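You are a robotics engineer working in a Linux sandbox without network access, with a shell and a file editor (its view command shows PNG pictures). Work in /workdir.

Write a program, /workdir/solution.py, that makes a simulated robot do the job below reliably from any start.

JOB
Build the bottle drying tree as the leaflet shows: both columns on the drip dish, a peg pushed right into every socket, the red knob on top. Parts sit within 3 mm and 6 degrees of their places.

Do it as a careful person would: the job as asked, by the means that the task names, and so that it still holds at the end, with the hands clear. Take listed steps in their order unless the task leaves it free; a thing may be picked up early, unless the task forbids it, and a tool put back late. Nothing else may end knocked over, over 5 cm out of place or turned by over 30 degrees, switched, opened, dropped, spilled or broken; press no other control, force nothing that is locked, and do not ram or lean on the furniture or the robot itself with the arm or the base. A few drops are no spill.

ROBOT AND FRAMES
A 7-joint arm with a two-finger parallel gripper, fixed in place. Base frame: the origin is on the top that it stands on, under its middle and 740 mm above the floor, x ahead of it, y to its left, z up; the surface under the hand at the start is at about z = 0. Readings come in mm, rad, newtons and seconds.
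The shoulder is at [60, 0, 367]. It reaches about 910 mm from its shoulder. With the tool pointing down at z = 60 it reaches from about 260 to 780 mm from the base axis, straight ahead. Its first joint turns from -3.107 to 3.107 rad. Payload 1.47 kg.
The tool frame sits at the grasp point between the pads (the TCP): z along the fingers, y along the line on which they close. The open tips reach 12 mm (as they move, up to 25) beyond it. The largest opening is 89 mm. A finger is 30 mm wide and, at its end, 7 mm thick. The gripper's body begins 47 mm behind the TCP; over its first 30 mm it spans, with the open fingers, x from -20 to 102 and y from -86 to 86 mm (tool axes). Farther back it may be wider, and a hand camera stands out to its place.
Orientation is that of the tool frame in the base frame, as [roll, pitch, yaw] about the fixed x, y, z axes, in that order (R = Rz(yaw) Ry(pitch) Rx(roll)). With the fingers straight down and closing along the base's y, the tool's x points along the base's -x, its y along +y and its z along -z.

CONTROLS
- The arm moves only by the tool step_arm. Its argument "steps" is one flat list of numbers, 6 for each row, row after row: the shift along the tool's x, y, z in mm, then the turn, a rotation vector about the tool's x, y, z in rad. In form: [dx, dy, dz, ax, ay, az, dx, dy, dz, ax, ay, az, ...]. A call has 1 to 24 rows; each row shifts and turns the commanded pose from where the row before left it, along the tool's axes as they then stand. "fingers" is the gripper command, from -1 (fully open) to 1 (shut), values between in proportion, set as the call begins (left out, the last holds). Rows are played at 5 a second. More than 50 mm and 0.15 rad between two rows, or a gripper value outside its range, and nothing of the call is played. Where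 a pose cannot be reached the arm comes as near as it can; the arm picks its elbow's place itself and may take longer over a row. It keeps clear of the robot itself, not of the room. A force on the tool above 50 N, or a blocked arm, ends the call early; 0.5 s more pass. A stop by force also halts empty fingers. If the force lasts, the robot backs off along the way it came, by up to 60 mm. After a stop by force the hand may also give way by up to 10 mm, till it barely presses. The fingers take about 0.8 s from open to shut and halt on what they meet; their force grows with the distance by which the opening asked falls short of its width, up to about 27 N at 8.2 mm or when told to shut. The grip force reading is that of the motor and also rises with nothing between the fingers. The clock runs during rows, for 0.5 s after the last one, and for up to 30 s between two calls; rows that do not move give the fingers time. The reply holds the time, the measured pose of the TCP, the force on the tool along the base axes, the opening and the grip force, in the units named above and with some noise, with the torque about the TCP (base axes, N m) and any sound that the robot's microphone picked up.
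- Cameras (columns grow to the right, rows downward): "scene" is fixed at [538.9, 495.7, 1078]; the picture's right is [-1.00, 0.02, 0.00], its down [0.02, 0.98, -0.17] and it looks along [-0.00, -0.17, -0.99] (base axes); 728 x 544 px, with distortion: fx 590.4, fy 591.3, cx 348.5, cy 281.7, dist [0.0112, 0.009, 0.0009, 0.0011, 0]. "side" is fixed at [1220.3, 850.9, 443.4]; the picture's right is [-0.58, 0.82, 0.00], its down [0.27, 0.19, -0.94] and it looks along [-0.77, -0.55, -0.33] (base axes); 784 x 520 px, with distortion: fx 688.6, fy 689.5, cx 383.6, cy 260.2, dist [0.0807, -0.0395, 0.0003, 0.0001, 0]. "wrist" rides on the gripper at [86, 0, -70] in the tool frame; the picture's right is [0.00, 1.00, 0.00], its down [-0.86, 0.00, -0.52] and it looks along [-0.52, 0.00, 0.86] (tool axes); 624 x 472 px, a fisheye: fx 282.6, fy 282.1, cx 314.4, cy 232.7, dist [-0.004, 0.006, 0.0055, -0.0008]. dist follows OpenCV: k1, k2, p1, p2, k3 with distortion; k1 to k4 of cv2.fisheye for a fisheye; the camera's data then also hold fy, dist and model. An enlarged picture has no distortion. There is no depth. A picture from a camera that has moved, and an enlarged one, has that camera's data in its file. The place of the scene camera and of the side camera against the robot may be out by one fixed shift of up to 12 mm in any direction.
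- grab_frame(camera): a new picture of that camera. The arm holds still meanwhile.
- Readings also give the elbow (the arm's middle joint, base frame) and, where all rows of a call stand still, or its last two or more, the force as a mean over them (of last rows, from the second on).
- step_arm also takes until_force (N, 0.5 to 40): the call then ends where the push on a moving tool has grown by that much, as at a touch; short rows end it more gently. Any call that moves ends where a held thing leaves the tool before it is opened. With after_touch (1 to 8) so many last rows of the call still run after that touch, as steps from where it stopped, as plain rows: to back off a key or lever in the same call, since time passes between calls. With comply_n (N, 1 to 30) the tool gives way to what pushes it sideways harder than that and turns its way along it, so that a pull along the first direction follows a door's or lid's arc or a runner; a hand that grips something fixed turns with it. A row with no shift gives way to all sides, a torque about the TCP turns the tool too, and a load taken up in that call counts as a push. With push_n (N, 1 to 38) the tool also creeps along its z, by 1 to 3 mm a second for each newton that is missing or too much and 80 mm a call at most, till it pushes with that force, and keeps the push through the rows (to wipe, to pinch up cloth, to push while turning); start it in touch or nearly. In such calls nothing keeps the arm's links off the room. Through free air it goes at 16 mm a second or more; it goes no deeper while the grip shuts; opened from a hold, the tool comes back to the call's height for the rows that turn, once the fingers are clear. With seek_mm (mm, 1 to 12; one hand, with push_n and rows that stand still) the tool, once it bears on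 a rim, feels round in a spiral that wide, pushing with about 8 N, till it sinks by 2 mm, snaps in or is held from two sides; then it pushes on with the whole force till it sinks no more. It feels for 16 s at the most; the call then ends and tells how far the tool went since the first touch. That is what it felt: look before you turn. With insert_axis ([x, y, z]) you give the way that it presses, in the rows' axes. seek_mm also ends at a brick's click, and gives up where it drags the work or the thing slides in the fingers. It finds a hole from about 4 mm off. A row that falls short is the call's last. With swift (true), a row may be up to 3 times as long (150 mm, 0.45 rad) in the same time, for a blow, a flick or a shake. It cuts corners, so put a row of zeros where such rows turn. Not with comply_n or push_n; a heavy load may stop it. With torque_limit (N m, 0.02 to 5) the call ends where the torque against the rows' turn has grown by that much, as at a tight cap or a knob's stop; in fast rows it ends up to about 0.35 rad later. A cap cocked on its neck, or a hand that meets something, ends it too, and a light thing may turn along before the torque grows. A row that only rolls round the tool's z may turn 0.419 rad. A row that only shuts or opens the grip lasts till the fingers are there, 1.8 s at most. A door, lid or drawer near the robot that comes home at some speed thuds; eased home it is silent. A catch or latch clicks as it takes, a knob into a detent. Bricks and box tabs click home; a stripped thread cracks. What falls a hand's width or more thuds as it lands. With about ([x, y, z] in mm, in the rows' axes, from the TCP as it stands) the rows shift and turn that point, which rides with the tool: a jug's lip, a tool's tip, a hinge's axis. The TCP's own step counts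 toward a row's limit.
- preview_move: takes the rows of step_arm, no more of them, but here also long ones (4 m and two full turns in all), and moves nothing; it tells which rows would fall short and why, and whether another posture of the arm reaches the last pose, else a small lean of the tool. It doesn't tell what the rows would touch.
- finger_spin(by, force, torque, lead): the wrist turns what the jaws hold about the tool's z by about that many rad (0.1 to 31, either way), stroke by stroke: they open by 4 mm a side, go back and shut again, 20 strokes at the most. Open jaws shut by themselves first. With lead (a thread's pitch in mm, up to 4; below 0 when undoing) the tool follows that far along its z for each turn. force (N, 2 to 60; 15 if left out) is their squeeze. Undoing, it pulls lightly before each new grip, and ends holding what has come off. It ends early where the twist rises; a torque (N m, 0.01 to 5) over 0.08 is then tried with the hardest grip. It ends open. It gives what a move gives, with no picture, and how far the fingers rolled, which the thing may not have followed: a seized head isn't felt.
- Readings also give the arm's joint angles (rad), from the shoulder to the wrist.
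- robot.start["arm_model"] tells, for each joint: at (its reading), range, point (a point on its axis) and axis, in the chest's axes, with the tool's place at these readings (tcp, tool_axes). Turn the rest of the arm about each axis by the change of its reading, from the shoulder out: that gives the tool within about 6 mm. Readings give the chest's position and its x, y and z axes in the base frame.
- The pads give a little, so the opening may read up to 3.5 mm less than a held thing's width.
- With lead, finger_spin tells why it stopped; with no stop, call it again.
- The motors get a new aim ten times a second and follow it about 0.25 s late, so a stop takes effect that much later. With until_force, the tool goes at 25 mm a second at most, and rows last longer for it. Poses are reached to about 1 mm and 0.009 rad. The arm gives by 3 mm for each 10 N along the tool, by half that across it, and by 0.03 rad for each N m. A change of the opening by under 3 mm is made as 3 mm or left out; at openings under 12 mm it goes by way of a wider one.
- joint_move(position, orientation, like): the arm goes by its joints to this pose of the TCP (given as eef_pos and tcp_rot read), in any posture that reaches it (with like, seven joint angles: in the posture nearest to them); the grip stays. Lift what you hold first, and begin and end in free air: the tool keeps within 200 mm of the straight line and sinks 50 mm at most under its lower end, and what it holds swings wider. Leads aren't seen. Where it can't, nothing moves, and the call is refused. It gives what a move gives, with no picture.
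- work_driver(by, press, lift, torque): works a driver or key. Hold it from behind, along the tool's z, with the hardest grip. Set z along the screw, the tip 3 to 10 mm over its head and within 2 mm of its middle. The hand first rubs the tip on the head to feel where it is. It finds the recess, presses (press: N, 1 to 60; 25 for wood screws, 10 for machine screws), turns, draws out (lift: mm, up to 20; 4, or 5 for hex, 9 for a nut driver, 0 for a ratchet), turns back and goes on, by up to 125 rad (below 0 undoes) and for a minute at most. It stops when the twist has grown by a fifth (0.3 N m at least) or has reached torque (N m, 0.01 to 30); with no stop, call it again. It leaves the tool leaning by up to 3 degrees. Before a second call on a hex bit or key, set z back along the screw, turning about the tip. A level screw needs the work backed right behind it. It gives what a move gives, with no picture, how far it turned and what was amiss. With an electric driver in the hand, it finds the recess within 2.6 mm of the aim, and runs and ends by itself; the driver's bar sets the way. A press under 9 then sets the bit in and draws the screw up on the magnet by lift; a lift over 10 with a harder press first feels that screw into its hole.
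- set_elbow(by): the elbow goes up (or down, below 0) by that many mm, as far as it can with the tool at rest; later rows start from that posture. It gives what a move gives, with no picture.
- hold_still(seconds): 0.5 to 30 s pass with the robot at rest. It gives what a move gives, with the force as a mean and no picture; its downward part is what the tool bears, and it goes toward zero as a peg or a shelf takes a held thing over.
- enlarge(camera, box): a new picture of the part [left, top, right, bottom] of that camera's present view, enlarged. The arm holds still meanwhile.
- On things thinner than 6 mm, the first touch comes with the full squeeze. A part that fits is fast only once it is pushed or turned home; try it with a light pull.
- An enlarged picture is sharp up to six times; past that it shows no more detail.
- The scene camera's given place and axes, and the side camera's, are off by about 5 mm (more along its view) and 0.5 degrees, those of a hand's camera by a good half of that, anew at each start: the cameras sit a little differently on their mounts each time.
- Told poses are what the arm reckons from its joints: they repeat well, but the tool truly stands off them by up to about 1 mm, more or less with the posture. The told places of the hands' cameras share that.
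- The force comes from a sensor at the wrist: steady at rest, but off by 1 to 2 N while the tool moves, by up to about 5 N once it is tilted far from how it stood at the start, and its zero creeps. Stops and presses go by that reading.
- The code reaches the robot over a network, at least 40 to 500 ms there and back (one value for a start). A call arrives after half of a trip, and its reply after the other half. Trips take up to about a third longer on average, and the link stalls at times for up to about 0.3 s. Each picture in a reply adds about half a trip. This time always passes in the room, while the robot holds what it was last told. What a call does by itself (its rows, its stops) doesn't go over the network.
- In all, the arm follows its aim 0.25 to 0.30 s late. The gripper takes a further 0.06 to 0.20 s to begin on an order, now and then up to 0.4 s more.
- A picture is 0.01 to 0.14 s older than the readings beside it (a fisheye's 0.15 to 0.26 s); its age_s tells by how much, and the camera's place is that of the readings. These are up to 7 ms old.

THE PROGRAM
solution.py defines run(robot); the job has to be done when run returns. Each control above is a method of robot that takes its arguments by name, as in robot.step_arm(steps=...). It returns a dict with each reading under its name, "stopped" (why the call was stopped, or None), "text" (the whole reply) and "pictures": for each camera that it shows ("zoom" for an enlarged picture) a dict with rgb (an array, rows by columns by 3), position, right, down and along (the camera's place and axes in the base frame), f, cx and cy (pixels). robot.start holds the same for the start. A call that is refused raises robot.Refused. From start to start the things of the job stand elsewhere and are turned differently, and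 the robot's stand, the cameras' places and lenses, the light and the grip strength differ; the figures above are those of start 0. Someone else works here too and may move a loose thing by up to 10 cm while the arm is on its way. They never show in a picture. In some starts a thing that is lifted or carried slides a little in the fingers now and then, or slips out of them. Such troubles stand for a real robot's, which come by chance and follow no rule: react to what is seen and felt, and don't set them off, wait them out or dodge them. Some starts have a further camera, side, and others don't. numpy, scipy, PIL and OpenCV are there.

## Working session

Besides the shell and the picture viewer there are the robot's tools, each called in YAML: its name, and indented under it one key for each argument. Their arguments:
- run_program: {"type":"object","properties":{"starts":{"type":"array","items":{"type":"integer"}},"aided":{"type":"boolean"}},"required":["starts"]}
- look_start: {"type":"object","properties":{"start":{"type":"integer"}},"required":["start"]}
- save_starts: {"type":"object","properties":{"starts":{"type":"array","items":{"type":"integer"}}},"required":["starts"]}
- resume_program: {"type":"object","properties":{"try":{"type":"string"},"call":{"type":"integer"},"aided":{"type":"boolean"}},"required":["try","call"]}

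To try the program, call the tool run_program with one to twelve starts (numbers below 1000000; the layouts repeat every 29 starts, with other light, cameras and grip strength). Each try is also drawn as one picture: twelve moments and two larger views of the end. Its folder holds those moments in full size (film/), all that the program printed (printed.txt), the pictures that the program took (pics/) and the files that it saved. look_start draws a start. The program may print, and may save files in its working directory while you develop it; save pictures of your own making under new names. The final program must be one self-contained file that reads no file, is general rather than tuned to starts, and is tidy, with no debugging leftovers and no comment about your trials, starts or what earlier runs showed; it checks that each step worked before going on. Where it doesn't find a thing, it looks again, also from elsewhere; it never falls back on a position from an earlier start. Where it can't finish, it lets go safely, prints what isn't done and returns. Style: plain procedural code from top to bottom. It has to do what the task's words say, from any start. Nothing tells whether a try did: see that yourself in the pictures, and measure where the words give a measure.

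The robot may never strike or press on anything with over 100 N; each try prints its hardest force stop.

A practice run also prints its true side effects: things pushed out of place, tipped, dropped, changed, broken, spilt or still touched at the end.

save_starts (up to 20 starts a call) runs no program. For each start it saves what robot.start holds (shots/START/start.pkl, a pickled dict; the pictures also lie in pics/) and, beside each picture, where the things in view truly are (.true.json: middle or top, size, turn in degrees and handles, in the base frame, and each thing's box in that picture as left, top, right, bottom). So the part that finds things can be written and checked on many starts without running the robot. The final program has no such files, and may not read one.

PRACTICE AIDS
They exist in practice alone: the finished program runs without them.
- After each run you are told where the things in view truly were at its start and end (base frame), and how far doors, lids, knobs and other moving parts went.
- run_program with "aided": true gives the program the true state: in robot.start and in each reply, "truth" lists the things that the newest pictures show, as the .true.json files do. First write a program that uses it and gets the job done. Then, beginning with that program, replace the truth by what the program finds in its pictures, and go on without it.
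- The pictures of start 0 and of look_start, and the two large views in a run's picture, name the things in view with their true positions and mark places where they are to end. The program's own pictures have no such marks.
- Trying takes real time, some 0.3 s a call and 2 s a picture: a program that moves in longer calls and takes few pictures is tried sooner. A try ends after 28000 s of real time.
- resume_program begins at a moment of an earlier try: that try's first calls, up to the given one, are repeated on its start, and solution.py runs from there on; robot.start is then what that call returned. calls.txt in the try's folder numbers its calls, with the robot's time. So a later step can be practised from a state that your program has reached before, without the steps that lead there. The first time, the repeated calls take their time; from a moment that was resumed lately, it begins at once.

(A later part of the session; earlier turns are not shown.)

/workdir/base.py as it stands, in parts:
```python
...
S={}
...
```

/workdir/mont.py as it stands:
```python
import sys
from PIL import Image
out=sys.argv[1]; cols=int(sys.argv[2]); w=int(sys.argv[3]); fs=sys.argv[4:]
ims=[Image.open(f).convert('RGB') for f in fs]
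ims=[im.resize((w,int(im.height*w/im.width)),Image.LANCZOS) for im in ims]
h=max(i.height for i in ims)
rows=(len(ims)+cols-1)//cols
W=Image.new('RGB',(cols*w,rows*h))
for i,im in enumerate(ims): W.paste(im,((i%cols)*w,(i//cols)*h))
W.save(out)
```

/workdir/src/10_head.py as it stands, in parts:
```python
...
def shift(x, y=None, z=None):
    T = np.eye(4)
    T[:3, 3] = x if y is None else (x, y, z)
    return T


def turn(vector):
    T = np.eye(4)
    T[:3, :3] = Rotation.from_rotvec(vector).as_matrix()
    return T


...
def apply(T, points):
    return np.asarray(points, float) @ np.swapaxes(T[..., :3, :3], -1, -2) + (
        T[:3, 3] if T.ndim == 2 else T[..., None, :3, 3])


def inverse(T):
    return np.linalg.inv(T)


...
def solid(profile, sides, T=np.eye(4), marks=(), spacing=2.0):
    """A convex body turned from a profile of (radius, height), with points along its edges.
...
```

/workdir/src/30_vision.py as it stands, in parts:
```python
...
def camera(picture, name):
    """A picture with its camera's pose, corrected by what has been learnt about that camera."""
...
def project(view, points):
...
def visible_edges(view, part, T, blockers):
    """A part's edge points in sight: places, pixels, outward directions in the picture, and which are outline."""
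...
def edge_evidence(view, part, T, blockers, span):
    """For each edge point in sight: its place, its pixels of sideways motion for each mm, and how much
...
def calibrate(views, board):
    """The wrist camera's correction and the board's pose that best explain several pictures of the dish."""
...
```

```bash
cd /workdir && cat > lib.py <<'E'
import pickle,json,time,sys,glob
exec(''.join(open(f).read() for f in sorted(glob.glob('/workdir/src/[0-9]*.py'))))
np.set_printoptions(precision=2,suppress=True,linewidth=160)
def truth(s):
    th={}
    for f in glob.glob(f'/workdir/shots/{s}/pics/000_*.true.json'):
        for t in json.load(open(f))['things']: th[(t['name'],tuple(t.get('centre',[0])))]=t
    return list(th.values())
def overlay(view,part,T,blockers=(),im=None,col=(255,0,255)):
    im=view['rgb'].copy() if im is None else im
    for u in visible_edges(view,part,T,blockers)[1]:
        cv2.circle(im,tuple(np.int32(np.rint(u*16))),12,col,-1,cv2.LINE_AA,4)
    return im
def save(ims,cols,w=400,name='/workdir/pics/a.png'):
    ims=[cv2.resize(i,(w,int(w*i.shape[0]/i.shape[1])),interpolation=cv2.INTER_AREA) for i in ims]
    h=max(i.shape[0] for i in ims); ims=[np.pad(i,((0,h-i.shape[0]),(0,0),(0,0))) for i in ims]
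    while len(ims)%cols: ims.append(ims[0]*0)
    cv2.imwrite(name,np.vstack([np.hstack(ims[i:i+cols]) for i in range(0,len(ims),cols)])[...,::-1])
def pstr(T):
    return '%s tilt%.1f hd%.1f yaw%.1f'%(T[:3,3],np.degrees(np.arccos(min(1,T[2,2]))),np.degrees(np.arctan2(T[1,2],T[0,2])),np.degrees(np.arctan2(T[1,0],T[0,0])))
E
cat > t5.py <<'E'
exec(open('lib.py').read())
V=pickle.load(open('runs/005_start0/views.pkl','rb'))
S['correction']=dict(scene=np.eye(4),wrist=np.eye(4)); S['opening']=89
def cam(v):
    T=shift(v['p']); T[:3,:3]=v['R']; S['tool']=T
    return camera(v,'wrist')
rng=np.random.default_rng(1)
ims=[]
B=shift(531.6,263.5,0)@turn(Z*0.64*DEG)
views=[]
for v in V['dish']:
    v=cam(v); t=time.time()
    T,sh=fit(v,DISH,B@shift(*rng.normal(0,3,2),0)@turn(Z*rng.normal(0,.1)),[5,5,3,.01,.01,.2]); print('dish',pstr(T),'%.2f %.2fs'%(sh,time.time()-t)); views.append((v,T))
    ims.append(overlay(v,DISH,T))
c,B2,rms=calibrate(views,B); print(c[:3,3],Rotation.from_matrix(c[:3,:3]).as_rotvec()*1000,pstr(B2),rms)
S['correction']['wrist']=c
for v in V['col']:
    v=cam(v); t=time.time()
    T,sh=fit(v,PARTS['column'],shift(241,403,0)@shift(*rng.normal(0,5,2),0)@turn(Z*(38*DEG+rng.normal(0,.15))),[6,6,2,.02,.02,.2]); print('col',pstr(T),'%.2f %.2fs'%(sh,time.time()-t))
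    ims.append(overlay(v,PARTS['column'],T))
for v in V['knob']:
    v=cam(v); t=time.time()
    T,sh=fit(v,PARTS['knob'],shift(263,200,12)@shift(*rng.normal(0,5,2),0),[6,6,2,.02,.02,.001]); print('knob',pstr(T),'%.2f %.2fs'%(sh,time.time()-t))
    ims.append(overlay(v,PARTS['knob'],T))
for v in V['rack']:
    v=cam(v); im=None
    for h in RACK_HOLES[:4]:
        try:
            t=time.time();T,sh=fit(v,PARTS['peg'],B2@h@shift(*rng.normal(0,2,2),0),[2,2,1,.02,.02,.001]); print('peg',pstr(inverse(B2)@T),'%.2f %.2fs'%(sh,time.time()-t))
            im=overlay(v,PARTS['peg'],T,im=im)
        except Trouble as e: print(e)
    ims.append(im)
save(ims[1:],4,400)
E
python3 t5.py
```

```text
dish [532.87 264.26  -1.47] tilt0.0 hd146.8 yaw0.5 0.97 0.11s
dish [531.83 265.31  -1.57] tilt0.0 hd-169.1 yaw0.5 0.98 0.10s
dish [530.6  264.48  -1.47] tilt0.1 hd-1.6 yaw0.7 0.92 0.10s
dish [529.91 263.05  -1.76] tilt0.2 hd20.4 yaw0.5 0.82 0.10s
dish [530.64 262.01  -1.78] tilt0.2 hd31.1 yaw0.7 0.98 0.10s
dish [532.09 262.14  -2.1 ] tilt0.1 hd-2.4 yaw0.6 0.99 0.10s
dish [531.88 261.85  -2.11] tilt0.1 hd128.5 yaw0.4 0.96 0.16s
[ 0.25 -1.24 -1.04] [-1.92  2.64 -1.09] [531.59 263.54  -1.17] tilt0.0 hd142.3 yaw0.7 0.11990271772506789
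col [240.94 402.93  -1.3 ] tilt0.0 hd136.8 yaw38.1 0.82 0.24s
col [240.78 402.92  -1.  ] tilt0.2 hd9.6 yaw38.2 0.85 0.24s
col [241.06 402.98  -1.01] tilt0.1 hd18.6 yaw38.1 0.87 0.22s
col [240.82 403.    -1.51] tilt0.1 hd-23.6 yaw38.1 0.88 0.23s
col [241.38 402.97  -1.31] tilt0.0 hd-125.9 yaw38.1 0.90 0.24s
col [242.29 402.68  -1.61] tilt0.1 hd15.5 yaw38.1 0.88 0.21s
knob [263.17 199.94  10.71] tilt0.1 hd22.9 yaw-0.0 0.63 0.09s
knob [263.09 197.25   9.38] tilt0.3 hd-34.4 yaw-0.0 0.62 0.09s
peg [-164.98   80.98   12.61] tilt0.1 hd-147.6 yaw0.0 0.73 0.06s
peg [-164.96   34.97   12.41] tilt0.0 hd-18.2 yaw-0.0 0.71 0.05s
peg [-165.13  -10.92   12.53] tilt0.2 hd3.5 yaw-0.0 0.68 0.05s
peg [-164.85  -57.19   12.04] tilt0.1 hd82.0 yaw0.0 0.76 0.05s
peg [-164.88   80.6    11.98] tilt0.2 hd84.9 yaw0.0 0.67 0.04s
peg [-164.71   34.32   12.88] tilt0.0 hd-81.6 yaw0.0 0.68 0.05s
peg [-164.3   -12.37   13.19] tilt0.4 hd119.8 yaw0.0 0.84 0.05s
the part is out of sight
```

View /workdir/pics/a.png

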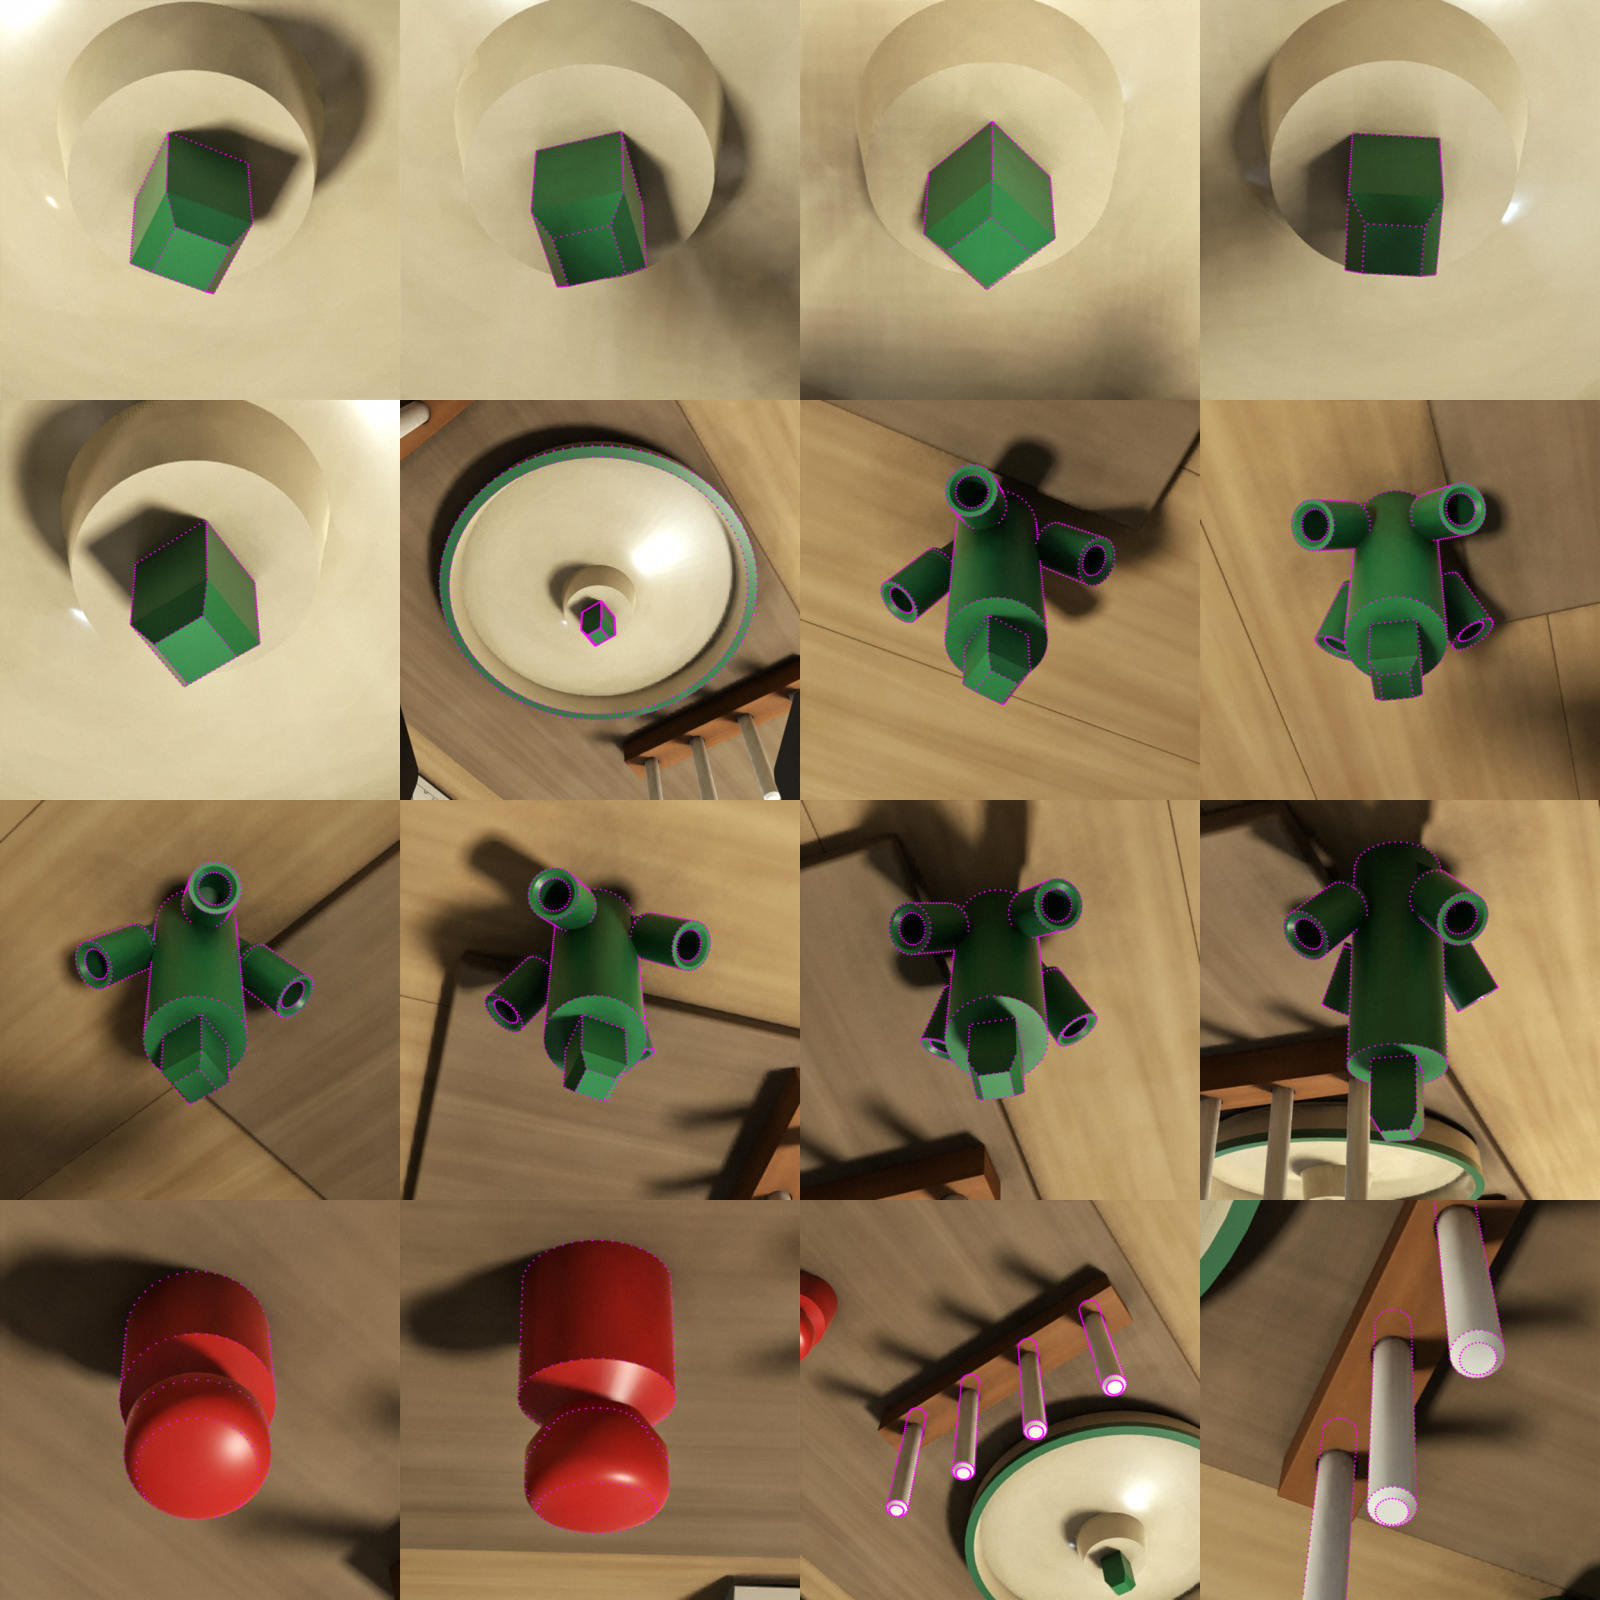

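```bash
cd /workdir && cat > t6.py <<'E'
exec(open('t5.py').read().split("for v in V['col']")[0].replace("print(","(lambda *a:0)("))
# back-project the red outline to a profile
T=shift(263.15,200,10.85)
ims=[]
for v in V['knob']:
    v=cam(v)
    r,g,b=cv2.split(cv2.GaussianBlur(v['rgb'].astype(np.float32),(0,0),.7))
    m=((r-g)/(r+g+12)>0.33).astype(np.uint8)
    # largest radius at each height whose ring stays in the mask
    a=np.linspace(0,2*np.pi,180); out=[]
    for z in np.r_[0:64:2.]:
        best=0
        for rr in np.arange(0,20,.1):
            uv=np.rint(project(v,apply(T,np.c_[rr*np.cos(a),rr*np.sin(a),0*a+z]))).astype(int)
            if m[uv[:,1],uv[:,0]].mean()>.97: best=rr
        out.append((int(z),round(float(best),1)))
    print(out)
    ims.append(v['rgb'])
save(ims,2,700)
E
python3 t6.py
```

```text
[(0, 17.8), (2, 17.8), (4, 17.9), (6, 17.8), (8, 17.9), (10, 17.8), (12, 17.9), (14, 17.9), (16, 17.8), (18, 17.8), (20, 17.2), (22, 16.1), (24, 14.9), (26, 13.8), (28, 12.6), (30, 11.3), (32, 10.2), (34, 9.2), (36, 8.3), (38, 7.5), (40, 16.3), (42, 16.0), (44, 14.8), (46, 15.1), (48, 15.4), (50, 15.6), (52, 15.7), (54, 15.7), (56, 15.3), (58, 14.2), (60, 6.1), (62, 6.8)]
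[(0, 17.0), (2, 17.6), (4, 17.5), (6, 17.6), (8, 17.6), (10, 17.6), (12, 17.3), (14, 14.1), (16, 10.5), (18, 7.5), (20, 4.7), (22, 3.2), (24, 17.8), (26, 17.7), (28, 17.7), (30, 17.7), (32, 17.6), (34, 4.3), (36, 7.0), (38, 10.1), (40, 12.5), (42, 13.0), (44, 14.2), (46, 11.1), (48, 15.5), (50, 15.7), (52, 15.7), (54, 15.8), (56, 15.4), (58, 10.9), (60, 11.7), (62, 7.5)]
```

View /workdir/pics/a.png

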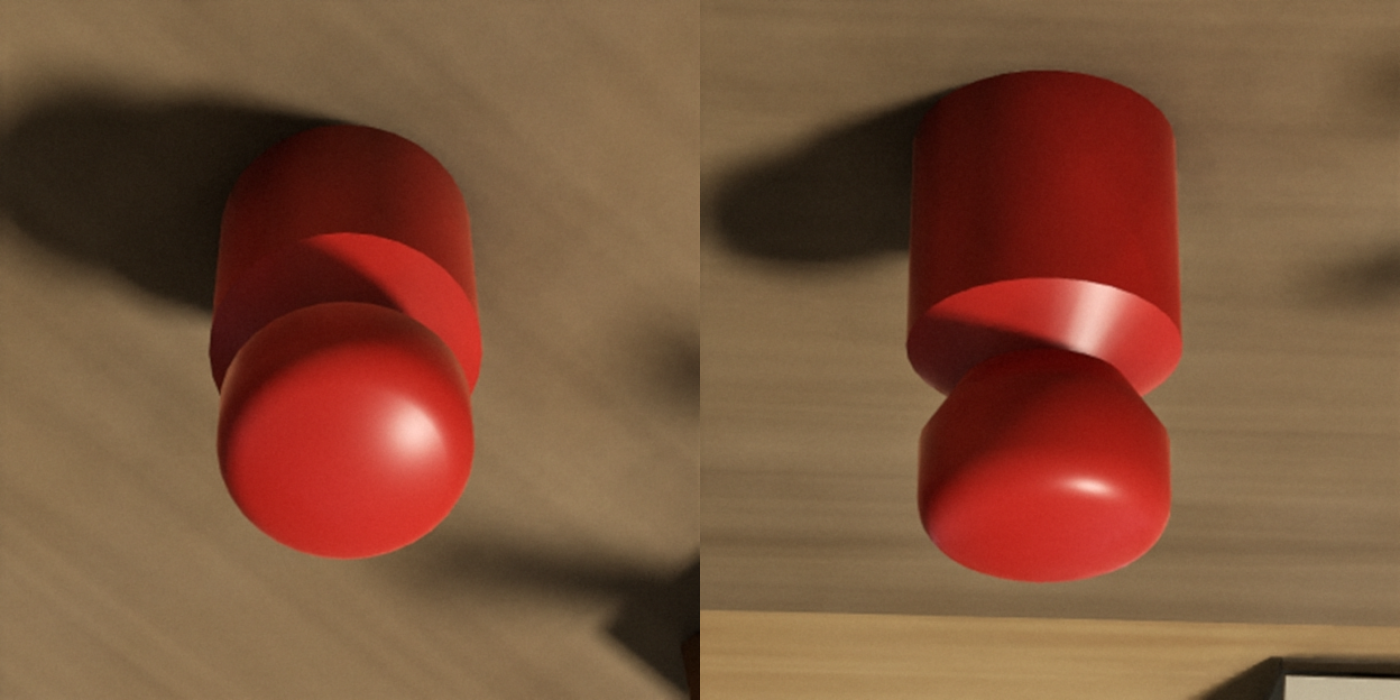

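```bash
cd /workdir && cat > t6.py <<'E'
exec(open('t5.py').read().split("for v in V['col']")[0].replace("print(","(lambda *a:0)("))
from scipy.optimize import least_squares
def model(p):
    R,h1,rn,hn,r2,h2,h3,r4,h4,r5,h5,r6,h6=p[:13]
    return dict(colour='red',middle=Z*28,solids=[solid([(R,0),(R,h1),(rn,hn)],48),solid([(rn,hn),(r2,h2),(r2,h3),(r4,h4),(r5,h5),(r6,h6)],40)])
p0=np.array([18,32,9,38,16,48,55,14.8,58,12.5,60,7,62, 263.15,200,10.85,0.])
vs=[cam(v) for v in V['knob']]
def score(p):
    m=model(p); s=0
    for i,v in enumerate(vs):
        T=shift(p[13],p[14]+i*p[16],p[15])
        _,_,st,ex=edge_evidence(v,m,T,(),8)
        s+=(st*np.exp(-(ex/2.0)**2)).max(1).mean()
    return s-0.002*(((p-p0)/sd)**2).sum()
sd=np.array([.1,1,2,1.5,.3,1.5,1.5,1,1,1,1,2,.3,.2,.2,.2,.5])
rng=np.random.default_rng(0); p=p0.copy(); b=score(p); print(b)
for it in range(2500):
    q=p+sd*rng.normal(0,.4*(1-it/2700),len(p))*(rng.random(len(p))<.2)
    s=score(q)
    if s>b:p,b=q,s
print(b,p)
ims=[]
for v in vs:
    T,sh=fit(v,model(p),shift(263,200,11)@shift(*rng.normal(0,5,2),0),[6,6,2,.02,.02,.001]); print(pstr(T),sh); ims.append(overlay(v,model(p),T))
save(ims,2,700)
E
python3 t6.py
```

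```text
0.7089968431176956
1.1096704592294029 [ 17.91  31.81   6.75  39.42  15.83  45.75  55.4   14.37  58.18  12.56  59.34   7.03  61.86 263.12 200.13  10.83  -0.98]
[263.05 200.11  10.95] tilt0.1 hd58.9 yaw-0.0 0.9307692307692308
[262.94 199.23  10.89] tilt0.2 hd13.4 yaw0.0 0.8291139240506329
```

```bash
cd /workdir && cat > t7.py <<'E'
exec(open('lib.py').read())
for s in range(29):
    th=truth(s); g=lambda n:[t for t in th if t['name']==n]
    d=g('drip dish')[0]; B=shift(*d['centre'][:2],0)@turn(Z*(d['yaw']+180)*DEG)
    st=pickle.load(open(f'shots/{s}/start.pkl','rb'))
    L=g('leaflet'); b=g('tree board')[0]
    print(s,'dish',d['centre'][:2],d['yaw'],'board',apply(inverse(B),b['centre'])[:2].round(),b['yaw']-d['yaw'],'leaf',[(apply(inverse(B),l['centre'])[:2].round(),(l['yaw']-d['yaw']+180)%360-180) for l in L],'cam',np.round(st['pictures']['scene']['position']),'tcp',np.round(st['eef_pos']),[t['name'] for t in th if t['name'] not in('drip dish','green column','white peg','red top knob','leaflet','tree board')])
E
python3 t7.py; cat cam.py | sed -n 1,60p; cat runs/006_start0/calls.txt | head -30 | cut -c1-200
```

```text
0 dish [532.0, 263.0] -179.0 board [ -1. -55.] 0.0 leaf [(array([  -0., -368.]), -2.0)] cam [ 539.  496. 1078.] tcp [452. 100. 316.] []
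1 dish [511.0, 213.0] -179.0 board [  0. -55.] 0.0 leaf [] cam [ 779.  565. 1359.] tcp [408. 345. 333.] []
2 dish [472.0, 227.0] -179.0 board [ -1. -55.] 0.0 leaf [] cam [ 267.  568. 1387.] tcp [368. 309. 295.] []
import pickle
def cam_now(name):
    c=dict(S['start']['pictures'][name])
    if name=='wrist':
        R0=S['R0'];p0=S['p0']
        M=S['R']@R0.T
        c['position']=S['p']+M@(c['position']-p0)
        for k in('right','down','along'): c[k]=M@c[k]
    return c
def proj(c,P):
    P=np.atleast_2d(P)-c['position']
    X=np.stack([P@c['right'],P@c['down'],P@c['along']],-1)
    m=c.get('model')
    if m=='fisheye':
        r=np.hypot(X[:,0],X[:,1])+1e-9; th=np.arctan2(r,X[:,2]); k=c['dist']
        td=th*(1+k[0]*th**2+k[1]*th**4+k[2]*th**6+k[3]*th**8)
        x=X[:,0]/r*td;y=X[:,1]/r*td
    else:
        x=X[:,0]/X[:,2];y=X[:,1]/X[:,2]
        if m:
            k=c['dist'];r2=x*x+y*y;g=1+k[0]*r2+k[1]*r2**2+k[4]*r2**3
            x,y=x*g+2*k[2]*x*y+k[3]*(r2+2*x*x),y*g+k[2]*(r2+2*y*y)+2*k[3]*x*y
    return np.stack([c['cx']+c['f']*x,c['cy']+c.get('fy',c['f'])*y],-1)
def shoot(robot,name,P,rad):
    c=cam_now(name)
    uv=proj(c,P)[0]; h=rad*c['f']/np.linalg.norm(np.array(P)-c['position'])
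    H,W=c['rgb'].shape[:2]
    box=[max(0,uv[0]-h),max(0,uv[1]-h),min(W,uv[0]+h),min(H,uv[1]+h)]
    z=robot.enlarge(camera=name,box=[int(round(b)) for b in box])['pictures']['zoom']
    z=dict(z); z['p']=S['p'].copy(); z['R']=S['R'].copy(); z['name']=name
    return z
def jm(robot,p,R):
    q=inverse(np.array(p,float),R)
    return upd(robot.joint_move(position=[float(x) for x in p],orientation=[float(x) for x in Rot.from_matrix(R).as_euler('xyz')],like=[float(x) for x in q]))
def init(robot):
    upd(robot.start); S['start']=robot.start; S['R0']=S['R'].copy(); S['p0']=S['p'].copy()
def still(robot,**kw):
    return upd(robot.step_arm(steps=[0]*6,**kw))
def fine(robot,p,R=None,n=2):
    if R is None: R=S['R']
    for i in range(n):
        rows=rows_to(S['p'],S['R'],np.array(p,float),R)
        upd(robot.step_arm(steps=[float(x) for row in rows for x in row]+[0]*6))
def grip(robot,op):
    return still(robot,fingers=float(np.clip(1-2*op/89,-1,1)))
def tf():
    return S['R'].T@np.array(S['r']['wrist_force'])
1 2.6 s joint_move
2 5.0 s step_arm
3 9.1 s step_arm
4 10.2 s hold_still
5 11.8 s step_arm
6 14.6 s step_arm
7 15.7 s hold_still
8 17.2 s step_arm
9 19.7 s step_arm
10 20.9 s hold_still
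11 22.3 s step_arm
12 24.8 s step_arm
13 26.0 s hold_still
14 28.2 s step_arm
15 30.7 s step_arm
16 31.9 s hold_still
17 33.4 s step_arm
18 34.2 s step_arm
19 34.4 s enlarge
20 35.9 s step_arm
21 36.8 s step_arm
22 36.9 s enlarge
23 39.7 s step_arm
24 41.4 s step_arm
25 41.5 s enlarge
26 43.1 s step_arm
27 44.0 s step_arm
28 44.1 s enlarge
29 44.4 s grab_frame
30 45.7 s step_armTraceback (most recent call last):
  File "/workdir/t7.py", line 6, in <module>
    L=g('leaflet'); b=g('tree board')[0]
                      ~~~~~~~~~~~~~~~^^^
IndexError: list index out of range
```

```bash
cd /workdir && cat > t7.py <<'E'
exec(open('lib.py').read())
for s in range(29):
    th=truth(s); g=lambda n:[t for t in th if t['name']==n]
    d=g('drip dish')[0]; B=shift(*d['centre'][:2],0)@turn(Z*(d['yaw']+180)*DEG)
    st=pickle.load(open(f'shots/{s}/start.pkl','rb'))
    L=g('leaflet')
    print(s,'dish',d['centre'][:2],d['yaw'],'board',[(apply(inverse(B),b['centre'])[:2].round(),b['yaw']-d['yaw']) for b in g('tree board')],'leaf',[(*apply(inverse(B),l['centre'])[:2].round().tolist(),(l['yaw']-d['yaw']+180)%360-180) for l in L],'cam',np.round(st['pictures']['scene']['position']),'tcp',np.round(st['eef_pos']),[t['name'] for t in th if t['name'] not in('drip dish','green column','white peg','red top knob','leaflet','tree board')])
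E
python3 t7.py | sed 's/array//g'; F=""; for s in 1 5 9 13 22 24; do F="$F shots/$s/pics/000_scene.png"; done; python3 mont.py pics/a.png 3 600 $F
```

```text
0 dish [532.0, 263.0] -179.0 board [(([ -1., -55.]), 0.0)] leaf [(-0.0, -368.0, -2.0)] cam [ 539.  496. 1078.] tcp [452. 100. 316.] []
1 dish [511.0, 213.0] -179.0 board [(([  0., -55.]), 0.0)] leaf [] cam [ 779.  565. 1359.] tcp [408. 345. 333.] []
2 dish [472.0, 227.0] -179.0 board [(([ -1., -55.]), 0.0)] leaf [] cam [ 267.  568. 1387.] tcp [368. 309. 295.] []
3 dish [460.0, 319.0] 179.0 board [] leaf [] cam [ 381.  534. 1017.] tcp [ 70. 443. 263.] []
4 dish [499.0, 311.0] 178.0 board [(([ -0., -55.]), 0.0)] leaf [] cam [305. 535. 992.] tcp [232. 421. 331.] []
5 dish [462.0, 236.0] 2.0 board [(([  0., -55.]), 0.0)] leaf [(-99.0, -370.0, -2.0)] cam [ 607.  -92. 1003.] tcp [358. 358. 337.] []
6 dish [462.0, 307.0] 179.0 board [] leaf [] cam [ 683.  486. 1019.] tcp [ 74. 464. 311.] []
7 dish [506.0, 312.0] -178.0 board [(([ -1., -55.]), 0.0)] leaf [(-7.0, -357.0, -2.0)] cam [ 552.  433. 1028.] tcp [471. 252. 255.] []
8 dish [497.0, 220.0] 178.0 board [] leaf [] cam [655. 386. 992.] tcp [143. 422. 294.] []
9 dish [530.0, 310.0] -180.0 board [] leaf [(-27.0, -357.0, 0.0)] cam [ 609.  657. 1023.] tcp [533.  11. 354.] ['spinner crank', 'spinner lid', 'salad spinner']
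10 dish [508.0, 271.0] -174.0 board [(([ -1., -55.]), 0.0)] leaf [] cam [ 446.  589. 1024.] tcp [421. 328. 362.] []
11 dish [470.0, 311.0] -178.0 board [(([  0., -55.]), 0.0)] leaf [] cam [ 541.  598. 1027.] tcp [166. 324. 260.] []
12 dish [469.0, 277.0] -178.0 board [(([ -1., -55.]), 0.0)] leaf [(77.0, -372.0, 1.0)] cam [ 293.  605. 1026.] tcp [461.  72. 349.] []
13 dish [471.0, 232.0] -4.0 board [(([ -0., -55.]), 0.0)] leaf [(-17.0, -373.0, 7.0)] cam [ 738.  109. 1029.] tcp [239. 365. 274.] []
14 dish [587.0, 127.0] 179.0 board [(([ -1., -55.]), 0.0)] leaf [] cam [ 740.  303. 1050.] tcp [422. 164. 327.] []
15 dish [512.0, 312.0] -178.0 board [(([  0., -55.]), 0.0)] leaf [] cam [ 607.  678. 1005.] tcp [232. 308. 342.] []
16 dish [479.0, 261.0] -180.0 board [(([  1., -55.]), 0.0)] leaf [] cam [ 473.  541. 1071.] tcp [418. 332. 349.] []
17 dish [509.0, 262.0] 180.0 board [(([  0., -55.]), 0.0)] leaf [] cam [ 751.  621. 1374.] tcp [210. 306. 282.] []
18 dish [552.0, 229.0] 179.0 board [] leaf [] cam [ 786.  492. 1032.] tcp [222. 452. 353.] []
19 dish [515.0, 172.0] -176.0 board [(([  0., -55.]), 0.0)] leaf [] cam [ 298.  459. 1343.] tcp [459. 273. 270.] []
20 dish [540.0, 262.0] 179.0 board [] leaf [(-16.0, -369.0, -1.0)] cam [ 632.  543. 1002.] tcp [453. -95. 281.] ['spinner lid', 'spinner crank', 'cheese dish']
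21 dish [425.0, 320.0] -180.0 board [] leaf [(85.0, -360.0, -3.0)] cam [699. 463. 992.] tcp [463.  12. 317.] ['spinner crank', 'spinner lid', 'salad spinner']
22 dish [431.0, 312.0] 180.0 board [(([  0., -55.]), 0.0)] leaf [] cam [ 703.  530. 1022.] tcp [300. 392. 275.] []
23 dish [441.0, 322.0] -180.0 board [] leaf [(102.0, -368.0, -2.0)] cam [ 167.  542. 1010.] tcp [462. -28. 258.] ['spinner lid', 'spinner crank', 'salad spinner']
24 dish [479.0, 247.0] 0.0 board [(([  0., -55.]), 0.0)] leaf [(-28.0, -348.0, -3.0)] cam [ 660.   20. 1032.] tcp [453. 260. 307.] []
25 dish [494.0, 221.0] -175.0 board [(([ -1., -55.]), 0.0)] leaf [(-55.0, -375.0, -6.0)] cam [ 436.  388. 1048.] tcp [420.  72. 326.] []
26 dish [486.0, 277.0] 178.0 board [(([ -0., -55.]), 0.0)] leaf [(80.0, -381.0, 0.0)] cam [ 588.  408. 1049.] tcp [461.  33. 297.] ['spinner lid', 'salad spinner']
27 dish [537.0, 204.0] 180.0 board [(([  0., -55.]), 0.0)] leaf [(15.0, -348.0, 1.0)] cam [ 615.  412. 1045.] tcp [456. -77. 277.] ['cheese dish', 'spinner lid']
28 dish [495.0, 314.0] -178.0 board [(([  0., -55.]), 0.0)] leaf [(-56.0, -361.0, -4.0)] cam [ 823.  458. 1000.] tcp [415.  57. 345.] ['spinner crank', 'spinner lid']
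```

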